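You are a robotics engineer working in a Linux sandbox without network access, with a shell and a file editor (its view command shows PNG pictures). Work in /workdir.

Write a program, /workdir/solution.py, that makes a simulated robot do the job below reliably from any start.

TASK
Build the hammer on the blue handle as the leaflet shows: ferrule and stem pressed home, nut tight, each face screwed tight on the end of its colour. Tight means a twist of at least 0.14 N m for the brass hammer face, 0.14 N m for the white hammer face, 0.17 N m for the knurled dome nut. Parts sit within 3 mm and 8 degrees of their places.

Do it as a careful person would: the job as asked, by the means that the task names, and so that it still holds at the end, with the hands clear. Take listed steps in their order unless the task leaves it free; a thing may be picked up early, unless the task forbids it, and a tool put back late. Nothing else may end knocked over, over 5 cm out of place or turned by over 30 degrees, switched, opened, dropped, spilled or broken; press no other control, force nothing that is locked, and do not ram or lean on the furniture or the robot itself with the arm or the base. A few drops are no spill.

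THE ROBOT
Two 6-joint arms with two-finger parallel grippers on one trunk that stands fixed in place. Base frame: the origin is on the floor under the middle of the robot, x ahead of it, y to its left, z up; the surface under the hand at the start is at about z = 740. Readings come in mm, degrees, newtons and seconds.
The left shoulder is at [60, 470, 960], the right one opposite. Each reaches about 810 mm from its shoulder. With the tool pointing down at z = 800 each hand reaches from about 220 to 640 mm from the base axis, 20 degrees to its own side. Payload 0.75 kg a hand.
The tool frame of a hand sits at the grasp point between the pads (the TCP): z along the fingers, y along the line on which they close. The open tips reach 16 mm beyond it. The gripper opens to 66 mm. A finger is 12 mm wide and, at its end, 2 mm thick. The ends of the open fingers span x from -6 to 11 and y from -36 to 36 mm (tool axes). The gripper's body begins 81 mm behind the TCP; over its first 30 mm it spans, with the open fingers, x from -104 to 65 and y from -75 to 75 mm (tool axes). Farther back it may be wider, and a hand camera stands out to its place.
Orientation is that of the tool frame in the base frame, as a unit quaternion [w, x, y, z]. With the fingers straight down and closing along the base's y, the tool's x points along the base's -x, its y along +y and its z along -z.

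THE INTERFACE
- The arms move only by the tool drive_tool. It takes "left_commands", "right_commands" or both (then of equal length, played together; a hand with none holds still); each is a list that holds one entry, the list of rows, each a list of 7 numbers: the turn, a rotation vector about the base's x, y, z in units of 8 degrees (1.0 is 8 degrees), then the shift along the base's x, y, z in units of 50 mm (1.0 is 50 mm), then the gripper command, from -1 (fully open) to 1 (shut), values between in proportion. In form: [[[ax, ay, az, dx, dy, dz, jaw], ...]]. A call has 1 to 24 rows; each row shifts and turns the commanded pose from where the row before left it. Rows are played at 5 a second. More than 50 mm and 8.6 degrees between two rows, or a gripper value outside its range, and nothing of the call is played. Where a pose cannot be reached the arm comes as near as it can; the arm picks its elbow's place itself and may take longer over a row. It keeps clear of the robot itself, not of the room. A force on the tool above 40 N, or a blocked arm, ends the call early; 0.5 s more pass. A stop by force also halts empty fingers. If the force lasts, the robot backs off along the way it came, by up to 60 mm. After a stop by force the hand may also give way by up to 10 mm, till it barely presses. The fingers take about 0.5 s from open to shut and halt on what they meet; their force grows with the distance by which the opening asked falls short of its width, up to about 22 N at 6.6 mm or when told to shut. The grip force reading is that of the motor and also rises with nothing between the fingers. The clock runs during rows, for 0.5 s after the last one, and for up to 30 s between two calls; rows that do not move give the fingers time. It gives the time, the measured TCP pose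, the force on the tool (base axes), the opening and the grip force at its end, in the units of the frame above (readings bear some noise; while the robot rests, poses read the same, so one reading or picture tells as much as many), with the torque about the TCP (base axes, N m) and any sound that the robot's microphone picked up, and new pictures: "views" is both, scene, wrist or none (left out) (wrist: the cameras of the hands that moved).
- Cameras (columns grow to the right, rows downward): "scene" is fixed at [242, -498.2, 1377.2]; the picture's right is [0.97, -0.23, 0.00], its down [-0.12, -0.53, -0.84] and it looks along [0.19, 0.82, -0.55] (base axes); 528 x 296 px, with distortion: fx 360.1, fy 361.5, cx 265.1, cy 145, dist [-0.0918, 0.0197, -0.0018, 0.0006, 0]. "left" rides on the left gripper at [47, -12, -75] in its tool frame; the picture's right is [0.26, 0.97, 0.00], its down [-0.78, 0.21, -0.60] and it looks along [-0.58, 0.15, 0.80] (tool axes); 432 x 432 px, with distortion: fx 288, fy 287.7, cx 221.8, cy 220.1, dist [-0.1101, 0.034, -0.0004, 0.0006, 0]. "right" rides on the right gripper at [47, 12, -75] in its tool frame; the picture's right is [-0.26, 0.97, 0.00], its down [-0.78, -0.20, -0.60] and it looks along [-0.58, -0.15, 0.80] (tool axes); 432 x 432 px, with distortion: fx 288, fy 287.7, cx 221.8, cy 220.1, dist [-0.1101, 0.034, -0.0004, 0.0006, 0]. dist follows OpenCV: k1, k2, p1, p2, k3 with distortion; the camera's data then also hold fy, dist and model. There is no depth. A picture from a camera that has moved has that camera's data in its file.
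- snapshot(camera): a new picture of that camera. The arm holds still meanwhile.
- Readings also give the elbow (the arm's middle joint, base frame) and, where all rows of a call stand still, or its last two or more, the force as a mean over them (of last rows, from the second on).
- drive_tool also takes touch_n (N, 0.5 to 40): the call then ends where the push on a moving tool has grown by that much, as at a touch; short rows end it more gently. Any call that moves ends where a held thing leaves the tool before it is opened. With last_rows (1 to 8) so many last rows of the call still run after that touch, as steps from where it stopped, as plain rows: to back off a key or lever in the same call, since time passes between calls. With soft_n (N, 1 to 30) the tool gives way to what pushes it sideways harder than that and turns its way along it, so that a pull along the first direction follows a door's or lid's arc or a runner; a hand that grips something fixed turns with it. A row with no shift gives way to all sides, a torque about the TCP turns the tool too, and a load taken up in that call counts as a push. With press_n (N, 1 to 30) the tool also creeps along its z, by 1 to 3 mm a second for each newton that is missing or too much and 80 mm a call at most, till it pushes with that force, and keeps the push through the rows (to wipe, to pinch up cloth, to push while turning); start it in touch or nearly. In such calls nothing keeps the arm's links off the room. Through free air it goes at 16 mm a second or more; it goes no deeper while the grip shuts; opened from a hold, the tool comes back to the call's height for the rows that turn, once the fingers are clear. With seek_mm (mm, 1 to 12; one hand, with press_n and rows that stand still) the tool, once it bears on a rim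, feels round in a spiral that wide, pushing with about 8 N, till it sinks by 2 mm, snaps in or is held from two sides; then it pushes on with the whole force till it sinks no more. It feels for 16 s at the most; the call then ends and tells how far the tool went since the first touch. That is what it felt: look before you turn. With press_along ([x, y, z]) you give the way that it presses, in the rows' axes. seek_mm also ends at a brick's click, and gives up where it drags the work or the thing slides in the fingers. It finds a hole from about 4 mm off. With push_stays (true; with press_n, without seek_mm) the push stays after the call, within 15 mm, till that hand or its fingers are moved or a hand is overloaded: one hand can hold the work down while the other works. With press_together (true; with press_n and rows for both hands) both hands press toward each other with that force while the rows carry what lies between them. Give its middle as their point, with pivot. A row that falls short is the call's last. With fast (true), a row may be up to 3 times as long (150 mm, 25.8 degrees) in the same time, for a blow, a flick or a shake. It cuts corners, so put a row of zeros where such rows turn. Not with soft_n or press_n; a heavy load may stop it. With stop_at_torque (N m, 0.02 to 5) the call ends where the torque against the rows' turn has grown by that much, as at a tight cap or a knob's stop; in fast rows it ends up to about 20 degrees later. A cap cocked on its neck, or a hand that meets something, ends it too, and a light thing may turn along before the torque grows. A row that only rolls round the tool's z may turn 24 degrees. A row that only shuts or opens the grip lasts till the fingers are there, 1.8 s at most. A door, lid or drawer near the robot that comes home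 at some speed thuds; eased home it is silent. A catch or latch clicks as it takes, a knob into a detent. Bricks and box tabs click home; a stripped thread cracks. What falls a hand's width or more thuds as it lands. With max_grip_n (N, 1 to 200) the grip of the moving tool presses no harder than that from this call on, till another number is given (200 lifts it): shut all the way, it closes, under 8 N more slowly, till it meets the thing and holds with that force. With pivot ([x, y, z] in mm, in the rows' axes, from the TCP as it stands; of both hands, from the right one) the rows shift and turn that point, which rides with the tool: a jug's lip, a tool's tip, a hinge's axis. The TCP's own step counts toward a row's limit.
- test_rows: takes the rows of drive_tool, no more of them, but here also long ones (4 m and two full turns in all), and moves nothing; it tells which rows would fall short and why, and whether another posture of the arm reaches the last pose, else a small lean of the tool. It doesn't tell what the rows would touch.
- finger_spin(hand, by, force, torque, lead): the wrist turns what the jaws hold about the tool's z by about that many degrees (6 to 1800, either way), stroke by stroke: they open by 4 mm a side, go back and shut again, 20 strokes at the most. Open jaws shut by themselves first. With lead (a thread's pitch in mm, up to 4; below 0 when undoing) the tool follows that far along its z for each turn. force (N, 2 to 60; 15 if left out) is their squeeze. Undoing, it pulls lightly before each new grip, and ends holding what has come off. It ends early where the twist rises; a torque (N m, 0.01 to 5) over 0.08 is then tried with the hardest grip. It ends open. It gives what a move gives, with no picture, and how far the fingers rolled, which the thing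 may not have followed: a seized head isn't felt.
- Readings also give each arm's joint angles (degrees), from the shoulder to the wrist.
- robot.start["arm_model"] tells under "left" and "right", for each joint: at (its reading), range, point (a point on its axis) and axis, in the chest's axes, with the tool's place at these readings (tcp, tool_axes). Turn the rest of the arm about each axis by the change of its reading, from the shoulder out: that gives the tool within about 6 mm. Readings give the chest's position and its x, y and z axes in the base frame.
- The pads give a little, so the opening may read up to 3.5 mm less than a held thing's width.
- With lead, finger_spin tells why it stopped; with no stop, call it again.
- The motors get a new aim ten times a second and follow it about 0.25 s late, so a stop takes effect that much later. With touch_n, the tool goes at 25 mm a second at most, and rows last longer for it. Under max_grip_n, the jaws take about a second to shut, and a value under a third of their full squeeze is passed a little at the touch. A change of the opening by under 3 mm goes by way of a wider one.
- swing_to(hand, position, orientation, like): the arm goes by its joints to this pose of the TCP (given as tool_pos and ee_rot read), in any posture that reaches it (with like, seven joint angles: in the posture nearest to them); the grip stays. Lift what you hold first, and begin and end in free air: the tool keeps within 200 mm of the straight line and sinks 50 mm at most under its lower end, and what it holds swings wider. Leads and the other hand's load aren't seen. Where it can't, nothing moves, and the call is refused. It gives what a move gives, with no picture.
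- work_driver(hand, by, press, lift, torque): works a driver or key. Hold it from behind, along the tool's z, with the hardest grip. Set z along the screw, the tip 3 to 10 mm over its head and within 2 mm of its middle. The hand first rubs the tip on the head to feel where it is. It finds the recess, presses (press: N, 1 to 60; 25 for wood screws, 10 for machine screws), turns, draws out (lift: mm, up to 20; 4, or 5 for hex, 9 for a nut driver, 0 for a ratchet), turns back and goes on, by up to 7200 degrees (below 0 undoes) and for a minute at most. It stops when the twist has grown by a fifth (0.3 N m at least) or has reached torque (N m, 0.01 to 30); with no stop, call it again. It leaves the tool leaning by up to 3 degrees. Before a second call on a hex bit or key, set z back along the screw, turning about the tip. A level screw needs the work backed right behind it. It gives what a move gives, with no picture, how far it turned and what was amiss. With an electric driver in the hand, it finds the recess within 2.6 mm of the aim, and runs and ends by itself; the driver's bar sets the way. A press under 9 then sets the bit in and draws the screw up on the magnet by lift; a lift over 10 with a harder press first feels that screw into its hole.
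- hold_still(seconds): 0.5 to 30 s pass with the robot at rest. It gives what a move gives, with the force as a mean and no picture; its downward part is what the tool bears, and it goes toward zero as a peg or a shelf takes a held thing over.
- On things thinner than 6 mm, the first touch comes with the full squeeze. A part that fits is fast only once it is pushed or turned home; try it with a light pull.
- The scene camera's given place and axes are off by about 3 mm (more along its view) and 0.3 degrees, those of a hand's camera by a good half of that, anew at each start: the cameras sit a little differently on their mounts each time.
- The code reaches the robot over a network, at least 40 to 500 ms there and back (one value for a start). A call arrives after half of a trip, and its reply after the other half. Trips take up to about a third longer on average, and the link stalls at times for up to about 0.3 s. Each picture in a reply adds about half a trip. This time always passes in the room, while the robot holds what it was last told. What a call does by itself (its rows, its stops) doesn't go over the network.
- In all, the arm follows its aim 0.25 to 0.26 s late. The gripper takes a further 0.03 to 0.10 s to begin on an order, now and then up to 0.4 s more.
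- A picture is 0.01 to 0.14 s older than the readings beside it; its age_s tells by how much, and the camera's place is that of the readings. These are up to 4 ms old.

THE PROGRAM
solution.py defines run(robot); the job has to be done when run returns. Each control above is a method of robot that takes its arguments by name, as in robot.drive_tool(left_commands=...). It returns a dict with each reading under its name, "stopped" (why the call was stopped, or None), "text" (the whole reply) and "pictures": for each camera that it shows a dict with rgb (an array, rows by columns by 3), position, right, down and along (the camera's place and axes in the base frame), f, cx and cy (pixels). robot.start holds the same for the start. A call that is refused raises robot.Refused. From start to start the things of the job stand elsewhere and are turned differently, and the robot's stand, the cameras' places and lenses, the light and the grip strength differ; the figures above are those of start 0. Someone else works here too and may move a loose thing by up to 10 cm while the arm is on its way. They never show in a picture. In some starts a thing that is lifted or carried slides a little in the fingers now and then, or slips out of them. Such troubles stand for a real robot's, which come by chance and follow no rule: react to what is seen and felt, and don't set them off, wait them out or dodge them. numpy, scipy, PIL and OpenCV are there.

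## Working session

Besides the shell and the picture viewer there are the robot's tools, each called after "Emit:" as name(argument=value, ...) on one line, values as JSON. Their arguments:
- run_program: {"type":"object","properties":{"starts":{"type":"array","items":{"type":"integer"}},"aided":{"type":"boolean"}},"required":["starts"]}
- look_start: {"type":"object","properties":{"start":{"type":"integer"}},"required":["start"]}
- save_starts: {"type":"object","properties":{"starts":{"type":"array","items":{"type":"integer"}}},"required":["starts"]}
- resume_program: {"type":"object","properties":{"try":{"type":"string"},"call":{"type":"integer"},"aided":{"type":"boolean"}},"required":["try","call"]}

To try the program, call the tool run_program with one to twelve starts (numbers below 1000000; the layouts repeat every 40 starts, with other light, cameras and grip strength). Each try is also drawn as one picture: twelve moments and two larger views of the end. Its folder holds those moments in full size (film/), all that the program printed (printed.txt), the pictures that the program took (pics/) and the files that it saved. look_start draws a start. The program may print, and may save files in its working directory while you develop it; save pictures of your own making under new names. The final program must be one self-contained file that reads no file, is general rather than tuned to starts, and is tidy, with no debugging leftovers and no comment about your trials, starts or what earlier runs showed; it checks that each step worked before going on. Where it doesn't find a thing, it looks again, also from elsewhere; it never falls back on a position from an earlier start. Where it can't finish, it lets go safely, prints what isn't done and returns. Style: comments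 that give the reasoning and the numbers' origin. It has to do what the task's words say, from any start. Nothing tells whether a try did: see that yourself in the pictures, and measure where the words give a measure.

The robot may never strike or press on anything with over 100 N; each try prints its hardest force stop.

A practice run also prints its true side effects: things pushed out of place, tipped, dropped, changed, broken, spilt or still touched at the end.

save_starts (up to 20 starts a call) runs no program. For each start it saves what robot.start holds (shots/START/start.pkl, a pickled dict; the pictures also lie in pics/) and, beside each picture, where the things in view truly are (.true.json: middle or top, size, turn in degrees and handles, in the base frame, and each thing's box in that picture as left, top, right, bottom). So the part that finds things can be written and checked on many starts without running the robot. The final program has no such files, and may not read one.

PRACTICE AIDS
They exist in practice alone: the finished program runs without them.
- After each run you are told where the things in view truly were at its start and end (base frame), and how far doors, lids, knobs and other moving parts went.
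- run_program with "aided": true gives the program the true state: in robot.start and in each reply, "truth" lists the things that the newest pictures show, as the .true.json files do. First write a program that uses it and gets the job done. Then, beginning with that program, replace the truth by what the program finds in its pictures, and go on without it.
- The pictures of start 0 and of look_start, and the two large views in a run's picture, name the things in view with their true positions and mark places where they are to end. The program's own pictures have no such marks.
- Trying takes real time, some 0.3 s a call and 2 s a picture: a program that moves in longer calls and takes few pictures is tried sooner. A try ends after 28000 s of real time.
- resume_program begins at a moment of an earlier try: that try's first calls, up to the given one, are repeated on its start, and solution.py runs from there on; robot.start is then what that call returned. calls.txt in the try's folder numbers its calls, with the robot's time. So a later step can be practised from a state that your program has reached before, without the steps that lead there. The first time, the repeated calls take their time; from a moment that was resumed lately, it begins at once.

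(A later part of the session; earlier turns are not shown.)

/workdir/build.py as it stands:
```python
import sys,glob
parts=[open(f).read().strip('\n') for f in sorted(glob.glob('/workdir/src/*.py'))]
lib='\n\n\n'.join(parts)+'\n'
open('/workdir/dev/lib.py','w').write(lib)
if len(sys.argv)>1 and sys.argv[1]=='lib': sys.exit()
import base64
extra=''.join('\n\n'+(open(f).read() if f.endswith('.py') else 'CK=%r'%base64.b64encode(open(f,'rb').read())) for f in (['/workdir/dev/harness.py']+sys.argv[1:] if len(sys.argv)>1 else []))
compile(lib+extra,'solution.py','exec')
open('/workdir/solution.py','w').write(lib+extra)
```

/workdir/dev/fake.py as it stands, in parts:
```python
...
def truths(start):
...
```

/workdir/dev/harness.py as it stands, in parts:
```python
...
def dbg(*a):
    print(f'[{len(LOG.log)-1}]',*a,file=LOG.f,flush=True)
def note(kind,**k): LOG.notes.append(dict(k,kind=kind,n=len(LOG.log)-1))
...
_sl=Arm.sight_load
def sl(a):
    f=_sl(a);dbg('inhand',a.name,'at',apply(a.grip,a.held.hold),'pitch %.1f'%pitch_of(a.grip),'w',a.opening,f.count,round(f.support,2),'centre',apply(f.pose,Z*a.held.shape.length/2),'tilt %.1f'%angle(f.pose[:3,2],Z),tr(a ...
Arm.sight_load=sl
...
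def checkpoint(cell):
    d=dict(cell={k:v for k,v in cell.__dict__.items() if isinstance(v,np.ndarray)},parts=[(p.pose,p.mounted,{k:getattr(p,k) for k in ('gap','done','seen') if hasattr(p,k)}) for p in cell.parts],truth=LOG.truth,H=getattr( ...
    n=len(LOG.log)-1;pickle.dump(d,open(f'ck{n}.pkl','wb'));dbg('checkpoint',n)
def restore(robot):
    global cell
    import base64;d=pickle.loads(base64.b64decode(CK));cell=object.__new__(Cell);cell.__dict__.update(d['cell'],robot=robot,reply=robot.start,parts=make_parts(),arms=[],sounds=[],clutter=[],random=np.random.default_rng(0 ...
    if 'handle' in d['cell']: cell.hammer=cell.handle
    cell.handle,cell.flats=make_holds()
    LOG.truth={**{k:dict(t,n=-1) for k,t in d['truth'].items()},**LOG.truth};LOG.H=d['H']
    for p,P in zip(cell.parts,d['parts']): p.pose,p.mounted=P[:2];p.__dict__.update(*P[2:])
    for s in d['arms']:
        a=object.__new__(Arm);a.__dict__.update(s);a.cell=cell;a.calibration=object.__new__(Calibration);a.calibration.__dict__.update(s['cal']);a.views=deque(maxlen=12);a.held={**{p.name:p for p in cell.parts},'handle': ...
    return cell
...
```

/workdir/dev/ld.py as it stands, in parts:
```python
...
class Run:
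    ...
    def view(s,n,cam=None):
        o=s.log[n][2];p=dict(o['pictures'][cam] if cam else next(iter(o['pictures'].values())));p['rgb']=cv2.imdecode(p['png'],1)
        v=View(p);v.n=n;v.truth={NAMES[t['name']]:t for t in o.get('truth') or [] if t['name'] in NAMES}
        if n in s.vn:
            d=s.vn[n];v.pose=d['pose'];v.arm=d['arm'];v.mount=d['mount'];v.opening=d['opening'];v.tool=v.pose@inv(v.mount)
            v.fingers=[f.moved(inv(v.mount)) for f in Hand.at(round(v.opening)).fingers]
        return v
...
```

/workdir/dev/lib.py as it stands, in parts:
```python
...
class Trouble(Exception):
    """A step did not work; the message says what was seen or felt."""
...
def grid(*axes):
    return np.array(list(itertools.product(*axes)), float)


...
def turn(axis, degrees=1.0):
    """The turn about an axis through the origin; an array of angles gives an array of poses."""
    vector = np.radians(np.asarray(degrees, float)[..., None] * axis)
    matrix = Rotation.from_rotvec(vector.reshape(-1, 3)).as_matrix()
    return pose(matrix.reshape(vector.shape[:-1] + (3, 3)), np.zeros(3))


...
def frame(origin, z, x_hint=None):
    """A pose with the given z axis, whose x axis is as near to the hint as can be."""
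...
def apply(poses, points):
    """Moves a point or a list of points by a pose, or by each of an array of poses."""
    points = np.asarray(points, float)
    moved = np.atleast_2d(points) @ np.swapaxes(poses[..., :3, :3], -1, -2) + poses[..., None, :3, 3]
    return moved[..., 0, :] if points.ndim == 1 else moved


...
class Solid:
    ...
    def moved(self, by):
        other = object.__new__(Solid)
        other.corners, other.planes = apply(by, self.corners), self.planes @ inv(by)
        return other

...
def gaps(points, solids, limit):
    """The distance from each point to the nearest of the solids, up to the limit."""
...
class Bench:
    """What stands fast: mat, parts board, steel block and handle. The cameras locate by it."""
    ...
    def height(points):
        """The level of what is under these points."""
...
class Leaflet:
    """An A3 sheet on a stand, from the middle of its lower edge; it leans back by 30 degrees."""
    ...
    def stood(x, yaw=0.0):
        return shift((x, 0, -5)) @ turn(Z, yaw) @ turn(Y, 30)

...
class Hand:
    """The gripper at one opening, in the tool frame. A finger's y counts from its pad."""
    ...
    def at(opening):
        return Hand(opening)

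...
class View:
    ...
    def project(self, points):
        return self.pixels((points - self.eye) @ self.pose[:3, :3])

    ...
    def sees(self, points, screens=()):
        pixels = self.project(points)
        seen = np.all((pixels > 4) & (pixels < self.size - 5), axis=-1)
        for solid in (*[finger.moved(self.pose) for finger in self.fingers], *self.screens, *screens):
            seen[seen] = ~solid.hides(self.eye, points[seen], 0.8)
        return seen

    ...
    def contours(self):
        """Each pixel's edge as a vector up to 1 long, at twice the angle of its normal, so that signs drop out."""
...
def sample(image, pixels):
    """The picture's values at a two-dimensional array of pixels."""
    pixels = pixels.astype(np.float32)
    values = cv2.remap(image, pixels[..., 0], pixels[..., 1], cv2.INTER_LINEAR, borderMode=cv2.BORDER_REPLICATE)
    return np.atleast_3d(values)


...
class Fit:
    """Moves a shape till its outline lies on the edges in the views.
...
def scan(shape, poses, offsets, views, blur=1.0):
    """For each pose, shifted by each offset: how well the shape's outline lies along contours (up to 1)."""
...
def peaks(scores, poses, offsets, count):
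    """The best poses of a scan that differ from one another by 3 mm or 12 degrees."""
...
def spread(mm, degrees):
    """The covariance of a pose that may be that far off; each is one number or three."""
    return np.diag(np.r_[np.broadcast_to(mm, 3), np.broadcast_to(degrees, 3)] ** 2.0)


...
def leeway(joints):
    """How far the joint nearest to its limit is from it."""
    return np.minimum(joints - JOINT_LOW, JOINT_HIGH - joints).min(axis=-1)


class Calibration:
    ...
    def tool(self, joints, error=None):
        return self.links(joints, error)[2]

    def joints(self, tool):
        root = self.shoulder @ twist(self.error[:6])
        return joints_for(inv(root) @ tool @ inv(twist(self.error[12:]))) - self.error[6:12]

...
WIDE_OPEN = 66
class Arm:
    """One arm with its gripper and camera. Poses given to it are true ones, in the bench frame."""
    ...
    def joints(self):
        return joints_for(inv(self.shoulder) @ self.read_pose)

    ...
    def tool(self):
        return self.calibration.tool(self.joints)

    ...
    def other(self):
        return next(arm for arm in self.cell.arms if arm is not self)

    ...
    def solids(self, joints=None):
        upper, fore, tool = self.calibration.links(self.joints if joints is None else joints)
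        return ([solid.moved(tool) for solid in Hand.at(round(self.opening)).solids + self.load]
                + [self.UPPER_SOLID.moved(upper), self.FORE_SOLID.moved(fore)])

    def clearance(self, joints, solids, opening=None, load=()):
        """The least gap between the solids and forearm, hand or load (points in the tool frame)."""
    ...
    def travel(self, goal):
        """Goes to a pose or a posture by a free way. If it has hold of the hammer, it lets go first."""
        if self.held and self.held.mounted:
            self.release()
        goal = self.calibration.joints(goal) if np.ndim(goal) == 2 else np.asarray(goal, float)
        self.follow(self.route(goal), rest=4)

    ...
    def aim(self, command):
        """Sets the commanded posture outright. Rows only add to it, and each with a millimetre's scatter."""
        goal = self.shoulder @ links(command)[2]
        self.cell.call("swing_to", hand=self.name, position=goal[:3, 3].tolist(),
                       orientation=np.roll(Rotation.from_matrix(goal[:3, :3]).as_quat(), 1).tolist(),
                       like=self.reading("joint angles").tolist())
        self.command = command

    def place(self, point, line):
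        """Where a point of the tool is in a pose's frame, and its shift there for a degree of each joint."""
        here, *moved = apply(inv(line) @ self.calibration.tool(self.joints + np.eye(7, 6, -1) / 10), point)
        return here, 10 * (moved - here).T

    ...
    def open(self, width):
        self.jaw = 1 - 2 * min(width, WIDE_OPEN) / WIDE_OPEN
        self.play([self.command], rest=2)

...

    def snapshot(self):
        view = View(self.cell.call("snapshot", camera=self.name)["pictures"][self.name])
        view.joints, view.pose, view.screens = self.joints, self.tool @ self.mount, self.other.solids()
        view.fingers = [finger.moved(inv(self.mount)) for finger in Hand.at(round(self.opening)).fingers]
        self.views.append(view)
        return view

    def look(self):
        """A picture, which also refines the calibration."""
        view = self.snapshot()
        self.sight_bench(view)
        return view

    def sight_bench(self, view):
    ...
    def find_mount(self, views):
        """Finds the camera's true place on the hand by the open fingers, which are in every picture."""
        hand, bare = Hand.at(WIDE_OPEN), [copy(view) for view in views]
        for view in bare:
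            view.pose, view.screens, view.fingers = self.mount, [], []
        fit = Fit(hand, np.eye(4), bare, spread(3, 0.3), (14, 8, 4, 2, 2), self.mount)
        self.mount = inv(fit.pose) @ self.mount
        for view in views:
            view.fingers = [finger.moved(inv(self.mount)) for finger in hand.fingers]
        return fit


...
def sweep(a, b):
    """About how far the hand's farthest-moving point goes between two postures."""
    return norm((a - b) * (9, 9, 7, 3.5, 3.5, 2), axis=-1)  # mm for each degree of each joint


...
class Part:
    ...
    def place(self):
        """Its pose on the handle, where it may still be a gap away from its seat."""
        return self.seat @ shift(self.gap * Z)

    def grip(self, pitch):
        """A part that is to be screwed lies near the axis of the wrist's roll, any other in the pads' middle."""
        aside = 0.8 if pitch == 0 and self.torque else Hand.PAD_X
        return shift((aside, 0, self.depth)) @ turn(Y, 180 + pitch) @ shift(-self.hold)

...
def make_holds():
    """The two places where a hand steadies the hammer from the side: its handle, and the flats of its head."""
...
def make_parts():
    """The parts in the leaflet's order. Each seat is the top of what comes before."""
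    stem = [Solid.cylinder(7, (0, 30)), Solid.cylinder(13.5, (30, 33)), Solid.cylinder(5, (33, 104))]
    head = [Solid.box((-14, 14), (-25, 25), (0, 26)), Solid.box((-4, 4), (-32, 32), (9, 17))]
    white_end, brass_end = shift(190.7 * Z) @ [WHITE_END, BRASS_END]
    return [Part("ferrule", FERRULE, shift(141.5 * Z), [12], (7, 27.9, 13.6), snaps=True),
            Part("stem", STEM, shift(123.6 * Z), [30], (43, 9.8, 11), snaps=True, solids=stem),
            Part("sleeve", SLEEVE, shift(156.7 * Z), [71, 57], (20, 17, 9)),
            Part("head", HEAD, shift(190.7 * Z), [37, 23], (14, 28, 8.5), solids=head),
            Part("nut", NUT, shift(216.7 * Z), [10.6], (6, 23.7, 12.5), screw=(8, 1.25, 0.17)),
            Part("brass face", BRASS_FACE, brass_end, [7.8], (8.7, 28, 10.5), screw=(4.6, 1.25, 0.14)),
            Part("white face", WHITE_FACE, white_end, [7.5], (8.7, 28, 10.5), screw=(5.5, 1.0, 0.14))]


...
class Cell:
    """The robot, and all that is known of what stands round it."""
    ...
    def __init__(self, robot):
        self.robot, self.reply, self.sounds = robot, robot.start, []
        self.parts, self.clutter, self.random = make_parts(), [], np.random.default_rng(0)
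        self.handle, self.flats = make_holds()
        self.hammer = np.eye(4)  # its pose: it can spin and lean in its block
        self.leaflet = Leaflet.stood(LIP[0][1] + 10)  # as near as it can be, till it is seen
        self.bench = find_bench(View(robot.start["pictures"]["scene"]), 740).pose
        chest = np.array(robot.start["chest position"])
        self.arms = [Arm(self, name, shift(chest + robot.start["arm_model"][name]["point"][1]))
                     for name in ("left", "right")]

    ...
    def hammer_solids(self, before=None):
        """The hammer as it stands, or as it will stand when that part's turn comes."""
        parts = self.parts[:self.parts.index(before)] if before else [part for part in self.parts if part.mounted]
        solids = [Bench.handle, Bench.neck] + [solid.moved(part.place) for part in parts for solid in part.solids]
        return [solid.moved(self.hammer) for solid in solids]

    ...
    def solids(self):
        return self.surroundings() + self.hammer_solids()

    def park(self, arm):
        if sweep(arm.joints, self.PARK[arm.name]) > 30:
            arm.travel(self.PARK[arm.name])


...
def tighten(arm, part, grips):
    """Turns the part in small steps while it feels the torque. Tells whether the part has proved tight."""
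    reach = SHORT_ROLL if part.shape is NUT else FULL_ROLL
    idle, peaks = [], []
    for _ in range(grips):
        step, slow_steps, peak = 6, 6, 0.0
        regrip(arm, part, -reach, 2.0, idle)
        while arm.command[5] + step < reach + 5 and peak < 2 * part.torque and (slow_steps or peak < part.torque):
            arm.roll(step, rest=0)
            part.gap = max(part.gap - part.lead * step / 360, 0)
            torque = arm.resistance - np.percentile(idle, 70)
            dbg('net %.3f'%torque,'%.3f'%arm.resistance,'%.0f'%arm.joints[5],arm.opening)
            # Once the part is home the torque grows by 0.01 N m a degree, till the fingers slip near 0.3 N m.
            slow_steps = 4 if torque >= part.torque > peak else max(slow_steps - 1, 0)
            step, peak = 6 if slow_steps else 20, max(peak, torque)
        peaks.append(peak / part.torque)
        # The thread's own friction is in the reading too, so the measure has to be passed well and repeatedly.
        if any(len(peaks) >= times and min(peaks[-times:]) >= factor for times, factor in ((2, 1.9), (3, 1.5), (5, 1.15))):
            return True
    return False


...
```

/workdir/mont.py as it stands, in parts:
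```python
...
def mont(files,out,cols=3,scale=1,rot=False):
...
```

```bash
cd /workdir && grep -c crack runs/043_start38/dbg.txt
python3 - <<'E'
from dev.ed import sub
sub('f','screw=(5.5, 1.0, 0.14)','screw=(4, 1.0, 0.14)')
sub('k','step, slow_steps, peak = 6, 6, 0.0','step, slow_steps, peak = 4, 8, 0.0')
sub('k','slow_steps = 4 if torque','slow_steps = 7 if torque')
sub('k','step, peak = 6 if slow_steps else 20,','step, peak = 4 if slow_steps else 18,')
sub('k','''        step, slow_steps, peak = 4, 8, 0.0
''','''        step, slow_steps, peak = 4, 8 * (part.gap < 0.5 or any(np.array(peaks[-1:]) > 1)), 0.0
''')
sub('dev/harness.py',"    f=_sl(a);","    note('load',name=a.held.name,grip=a.grip.copy());f=_sl(a);")
E
ls -d runs/0[1-4]*_start* | while read d; do grep -q 'mount' $d/dbg.txt 2>/dev/null && echo -n "${d#runs/} "; done; echo
cat > /tmp/t2.py <<'E'
from dev.ld import *
ims=[]
for name in ('043_start38','012_start27'):
    r=Run(name)
    for n in sorted(r.vn)[:8]: ims.append(r.view(n).rgb[...,::-1].copy())
mont(ims[:12],'v/a.png',4,0.9,0)
E
rm -f v/*; python3 build.py lib; python3 /tmp/t2.py
```

```text
0
012_start0 012_start19 012_start27 013_start21 013_start6 018_start21 018_start6 019_start13 019_start21 019_start6 020_start21 020_start61 025_start13 025_start17 026_start13 026_start17 027_start38 027_start6 030_start13 030_start23 035_start13 041_start0 041_start23 041_start37 043_start35 043_start37 043_start38 
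```

View /workdir/v/a.png

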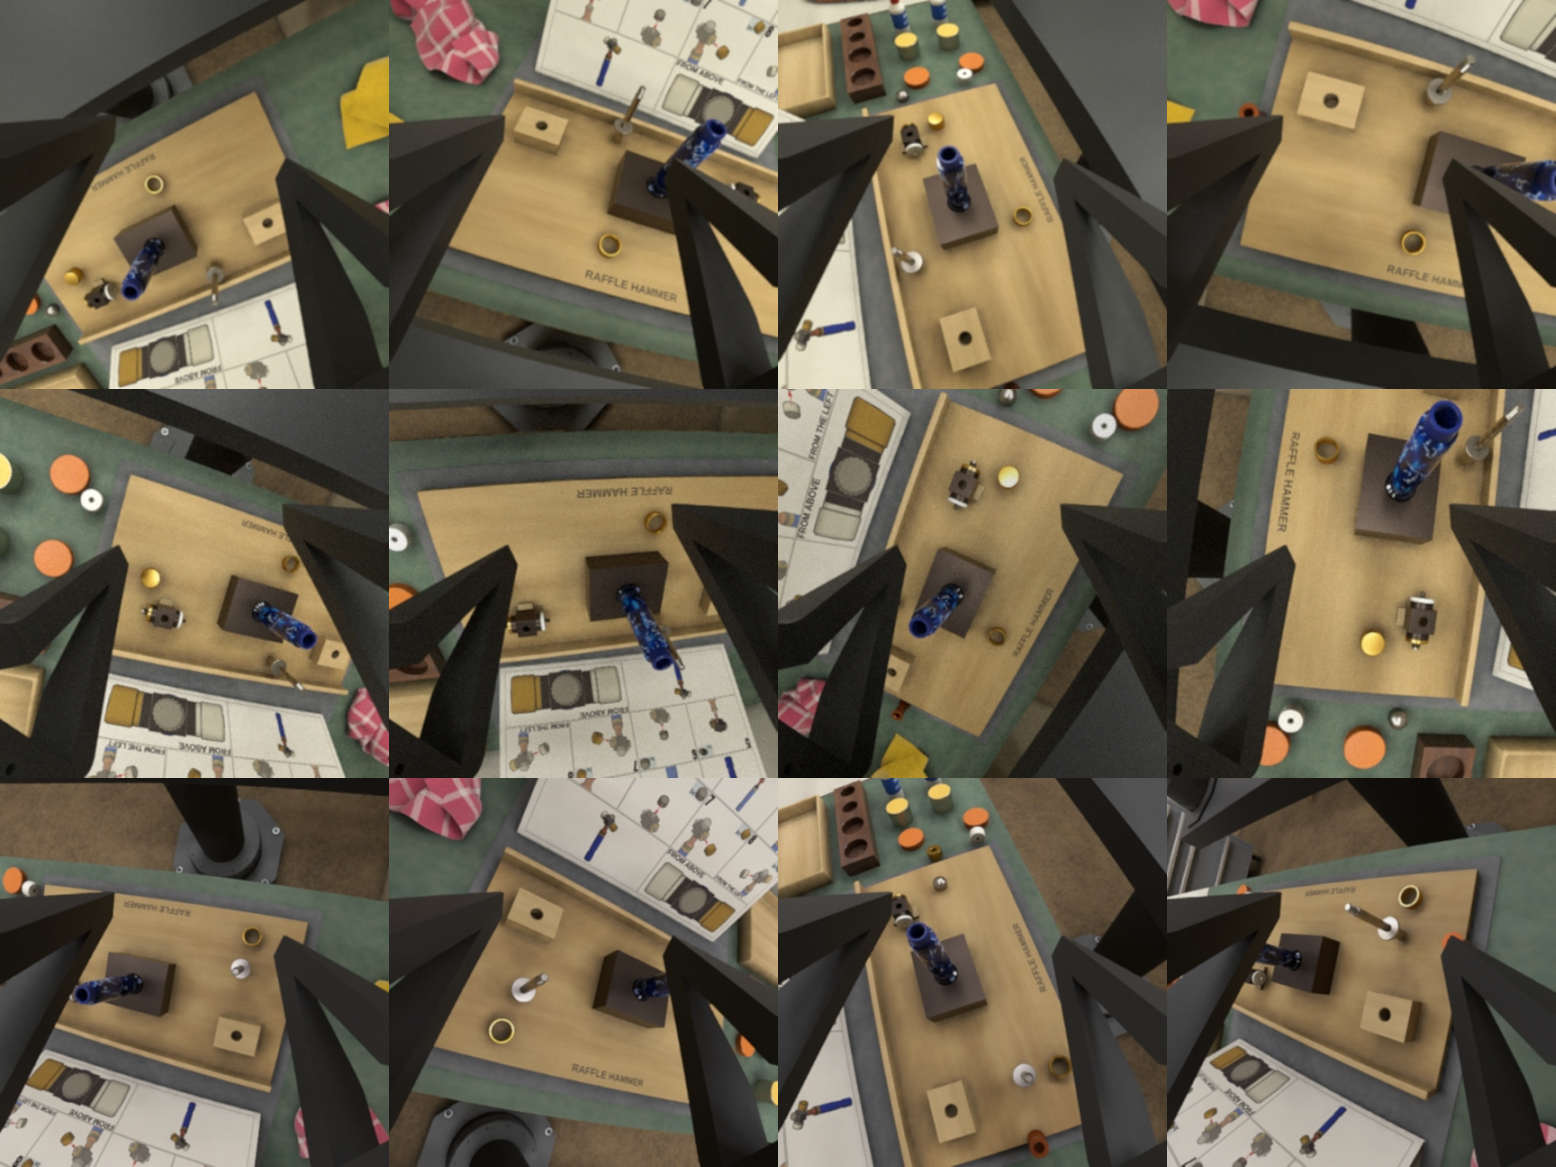

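```bash
cd /workdir && cat > /tmp/t3.py <<'E'
from dev.fake import *
import time
def blobmap(views):
    floor=grid(np.arange(-186,190,4),np.arange(-330,331,4),[0]);floor[:,2]=Bench.height(floor)
    points=floor+np.outer((12,30),Z)[:,None]
    total,count=np.zeros((2,)+points.shape[:2])
    for view in views:
        seen=view.sees(points,[Bench.lip,Bench.block,Bench.holder,Bench.handle])
        pixels=view.project(points[seen])[:,None];radii=view.focal[0]/apply(inv(view.pose),points[seen])[:,2:]*(10,12.5,15)
        for a in np.radians(np.arange(0,360,22.5)):
            across=cv2.dilate((view.contours@np.float32([np.cos(2*a),np.sin(2*a)])).clip(0)**2,np.ones((3,3)))
            total[seen]+=sample(across,pixels+radii[...,None]*(np.cos(a),np.sin(a))).max(axis=(1,2))/16
        count+=seen
    return points,total/(count+0.5),count
ims=[]
for name in '012_start0 012_start19 012_start27 019_start21 027_start6 030_start13 026_start17 041_start23 043_start35 043_start37 043_start38 020_start61'.split():
    r=Run(name);vs=[r.view(n) for n in sorted(r.vn)[:8]];t=truths(int(name.split('start')[1])%40);t0=time.time()
    P,S,C=blobmap(vs);im=S.max(0).reshape(94,-1);ims.append(cv2.cvtColor((im*300).clip(0,255).astype(np.uint8),8))
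    P,S=P.reshape(-1,3),S.ravel().copy();out=[]
    for k in range(18):
        i=S.argmax();nm=[n for n in t if norm((t[n]['c']-P[i])[:2])<12];out.append('%s:%d'%(nm[0][:3] if nm else '-',100*S[i]));S[norm((P-P[i])[:,:2],axis=1)<20]=0
    print(name,' '.join(out),'%.1f'%(time.time()-t0))
mont(ims,'v/a.png',3,2.5,0)
E
rm -f v/*; python3 /tmp/t3.py
```

```text
012_start0 fer:73 whi:70 bra:67 nut:63 sle:51 ste:48 hea:45 -:43 -:42 -:42 -:41 -:40 -:40 -:40 -:38 -:37 -:37 -:37 0.7
012_start19 bra:71 whi:69 fer:68 hea:46 -:46 nut:45 -:43 ste:42 -:42 -:41 hea:40 -:39 -:39 -:39 -:39 -:38 ora:37 -:37 0.7
012_start27 fer:70 nut:64 ste:60 bra:56 -:48 whi:48 sle:44 hea:44 -:40 -:40 -:40 -:38 -:38 -:38 -:37 -:35 -:35 -:35 0.7
019_start21 fer:81 bra:73 whi:72 nut:58 sle:57 ste:57 hea:45 -:42 -:41 -:41 -:41 -:39 -:39 -:38 -:38 -:38 -:37 -:37 0.7
027_start6 whi:77 fer:77 bra:71 nut:56 ste:50 sle:46 hea:44 -:40 -:40 -:40 -:38 -:38 -:37 -:36 -:36 -:36 -:36 -:36 0.7
030_start13 fer:80 whi:73 nut:66 bra:64 sle:56 ste:53 hea:45 -:43 -:42 -:41 hea:40 -:40 -:39 -:38 -:38 -:37 -:37 -:37 0.7
026_start17 whi:79 bra:72 fer:68 nut:66 sle:49 ste:48 hea:45 -:41 -:38 -:37 -:37 -:36 -:35 -:34 -:34 -:33 -:32 -:32 0.7
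041_start23 whi:76 bra:69 fer:67 sle:62 nut:60 ste:49 hea:43 -:39 -:39 -:37 -:37 -:36 -:35 hea:35 -:34 -:33 -:32 -:32 0.7
043_start35 fer:73 whi:71 bra:63 nut:61 sle:59 ste:58 hea:43 -:39 -:38 -:36 -:36 -:36 -:35 -:35 -:35 -:34 -:34 -:34 0.6
043_start37 bra:72 whi:72 nut:67 fer:65 sle:64 ste:43 hea:43 -:41 -:40 -:38 -:38 -:37 -:37 -:36 -:36 -:35 -:35 -:35 0.7
043_start38 fer:76 whi:74 bra:64 nut:55 ste:50 hea:46 sle:44 -:42 -:41 -:41 -:38 -:38 -:37 -:37 -:37 -:37 -:36 -:36 0.7
020_start61 fer:80 whi:73 bra:71 nut:59 ste:59 sle:55 hea:44 -:43 -:40 -:39 -:38 -:37 -:37 -:37 -:36 -:36 -:36 -:36 0.7
```

View /workdir/v/a.png

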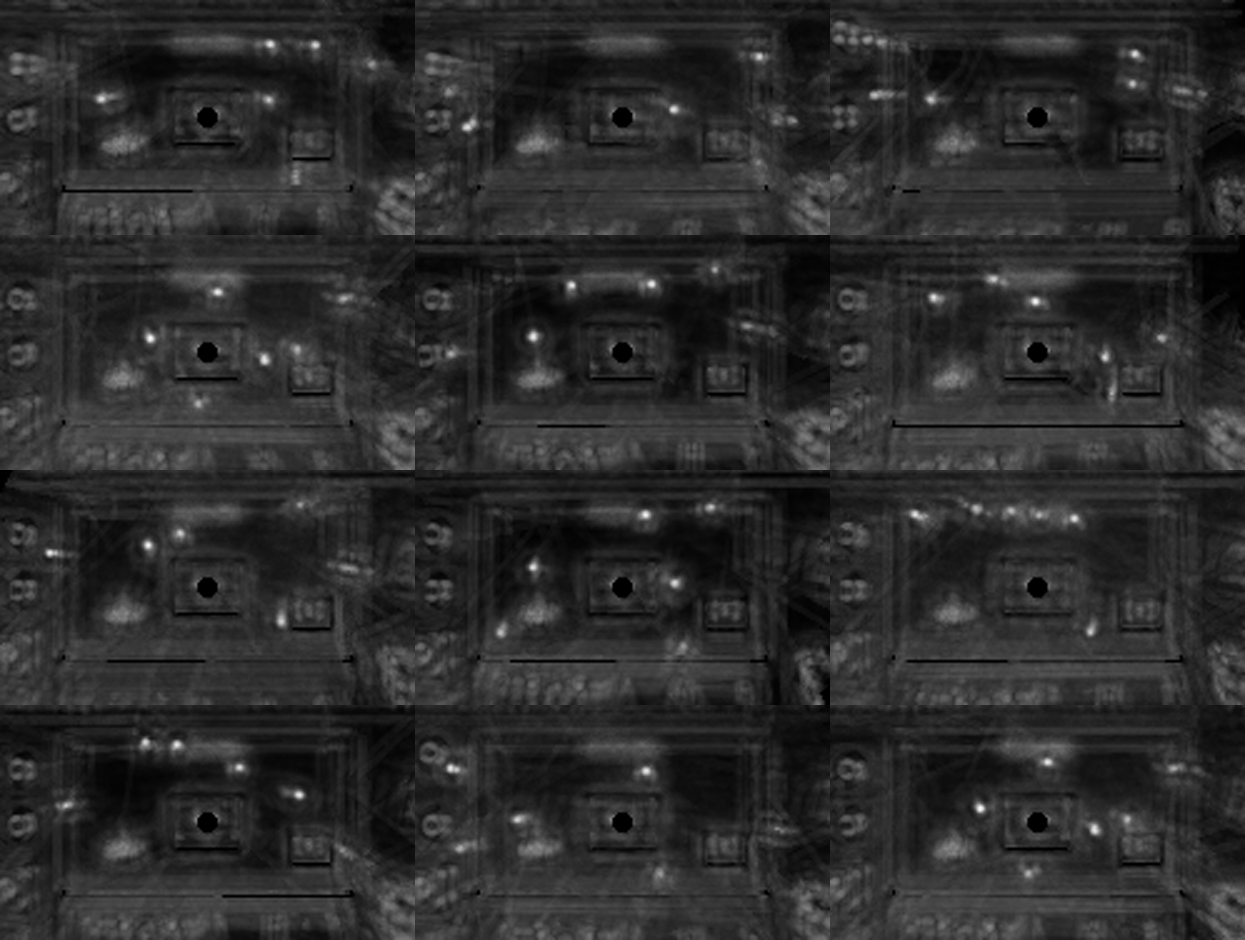

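```bash
cd /workdir && cat > src/h_finding.py <<'E'
# ------------------------------------------------------------------------------------- finding

def floor_points(cell, spacing):
    """Where a loose part can lie: between the table's edge, the leaflet, the bottles and the cloths."""
    points = grid(np.arange(-186, 200, spacing), np.arange(-330, 315, spacing), [0])
    points[:, 2] = Bench.height(points)
    return points[gaps(points + 10 * Z, [Leaflet.solid.moved(cell.leaflet), Bench.handle], 20) > 5]


def heading(azimuth, elevation):
    return (turn(Z, azimuth) @ turn(Y, -np.asarray(elevation)))[..., :3, 0]


def viewpoints(arm, cameras):
    """The postures for those of the camera poses that the arm can take up well clear of everything."""
    postures = arm.calibration.joints(cameras.reshape(-1, 4, 4) @ inv(arm.mount))
    postures = postures[leeway(postures) > 3]
    if len(postures):
        postures = postures[arm.clearance(postures, arm.cell.solids() + arm.other.solids()) >= Arm.TRAVEL_GAP]
    return postures


def calibrate(arm):
    """Looks at the bench from four postures that differ in every joint, so that the joints' errors come apart."""
    side = 1 if arm.name == "left" else -1
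    for x, y, distance, elevation, azimuth, roll in ((-20, 90, 400, 75, 130, 0), (-20, 60, 350, 60, 150, 60),
                                                     (-30, 0, 380, 70, 100, -60), (-40, 130, 300, 88, 100, 100)):
        outward = heading(side * azimuth + np.array([-20, 0, 20]), elevation)
        cameras = frame((x, side * y, 0) + distance * outward, -outward)[:, None] @ turn(Z, np.arange(0, 360, 20))
        postures = viewpoints(arm, cameras)
        if len(postures):
            arm.travel(postures[abs(postures[:, 5] - roll).argmin()])
            arm.snapshot()
    arm.find_mount(arm.views)
    for view in arm.views:
        arm.sight_bench(view)
    arm.cell.views += arm.views


def look_round(arm, count):
    """Takes pictures of what has been seen least, each from a new place."""
    cell, random = arm.cell, arm.cell.random
    points, screens = floor_points(cell, 20) + 6 * Z, cell.screens()
    cell.park(arm.other)
    if arm.opening < WIDE_OPEN - 3 and not arm.held:
        cell.park(arm)
        arm.open(WIDE_OPEN)
    for _ in range(count):
        wanted, trial = 0.5 ** np.sum([view.sees(points, screens) for view in cell.views], axis=0), copy(arm.views[-1])
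        trial.fingers, trial.screens = arm.fingers_in_view(), screens
        outward = heading(random.uniform(0, 360, 500), random.uniform(60, 90, 500))
        eyes = random.choice(points, 500) + random.uniform(260, 330, (500, 1)) * outward

        def worth(posture):
            trial.pose = arm.calibration.tool(posture) @ arm.mount
            sharpness = (300 / norm(points - trial.eye, axis=1)) ** 3
            return np.sum(wanted * sharpness * trial.sees(points)) / (3000 + sweep(posture, arm.joints))

        postures = viewpoints(arm, frame(eyes, -outward) @ turn(Z, random.uniform(0, 360, 500)))
        arm.travel(max(postures, key=worth, default=arm.joints))
        cell.views.append(arm.look())


def find_leaflet(cell):
    poses = [Leaflet.stood(155, yaw) for yaw in range(-6, 7, 2)]
    offsets = grid(range(-30, 60, 2), range(-40, 41, 3), [0])
    start = peaks(scan(Leaflet, poses, offsets, cell.views), poses, offsets, 1)[0]
    fit = Fit(Leaflet, start, cell.views, spread((3, 5, 3), (0.5, 0.5, 2)), (4, 3, 2))
    if fit.support > 0.6:
        cell.leaflet = fit.pose


def survey(cell):
    """Calibrates both arms and finds what lies about."""
    for arm in cell.arms[::-1]:
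        arm.aim(arm.joints + arm.lead.mean(axis=0))
        cell.park(arm)
    for arm in cell.arms[::-1]:
        cell.park(arm.other)
        calibrate(arm)
        find_leaflet(cell)
        look_round(arm, 3)
        if len(arm.calibration.sightings) < 4:
            raise Trouble(f"the {arm.name} camera does not make out the bench")
E
python3 - <<'E'
from dev.ed import sub
sub('e','''        view.fingers = [finger.moved(inv(self.mount)) for finger in Hand.at(round(self.opening)).fingers]
''','''        view.fingers = self.fingers_in_view()
''')
sub('e','''    def snapshot(self):''','''    def fingers_in_view(self):
        return [finger.moved(inv(self.mount)) for finger in Hand.at(round(self.opening)).fingers]

    def snapshot(self):''')
sub('e','''            view.fingers = [finger.moved(inv(self.mount)) for finger in hand.fingers]
        return fit
''','''            view.fingers = self.fingers_in_view()
''')
sub('g','''        self.handle, self.flats = make_holds()
''','''        self.views = []  # the pictures from above that still show things as they lie
        self.handle, self.flats = make_holds()
''')
sub('g','''    def park(self, arm):''','''    def screens(self):
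        """What can hide a loose part."""
        return [Bench.board, Bench.lip, Bench.block, Bench.holder, *self.hammer_solids()]

    def park(self, arm):''')
sub('dev/harness.py','sounds=[],clutter=[],','sounds=[],clutter=[],views=[],')
E
cat > dev/x16.py <<'E'
def main(robot):
    global cell
    cell=Cell(robot);survey(cell);note('survey',views=[v.n for v in cell.views],leaflet=cell.leaflet);checkpoint(cell)
    P=floor_points(cell,20)+6*Z;c=np.sum([v.sees(P,cell.screens()) for v in cell.views],0);dbg('cover',np.bincount(c))
E
python3 build.py dev/x16.py
```

```text
(no output)
```

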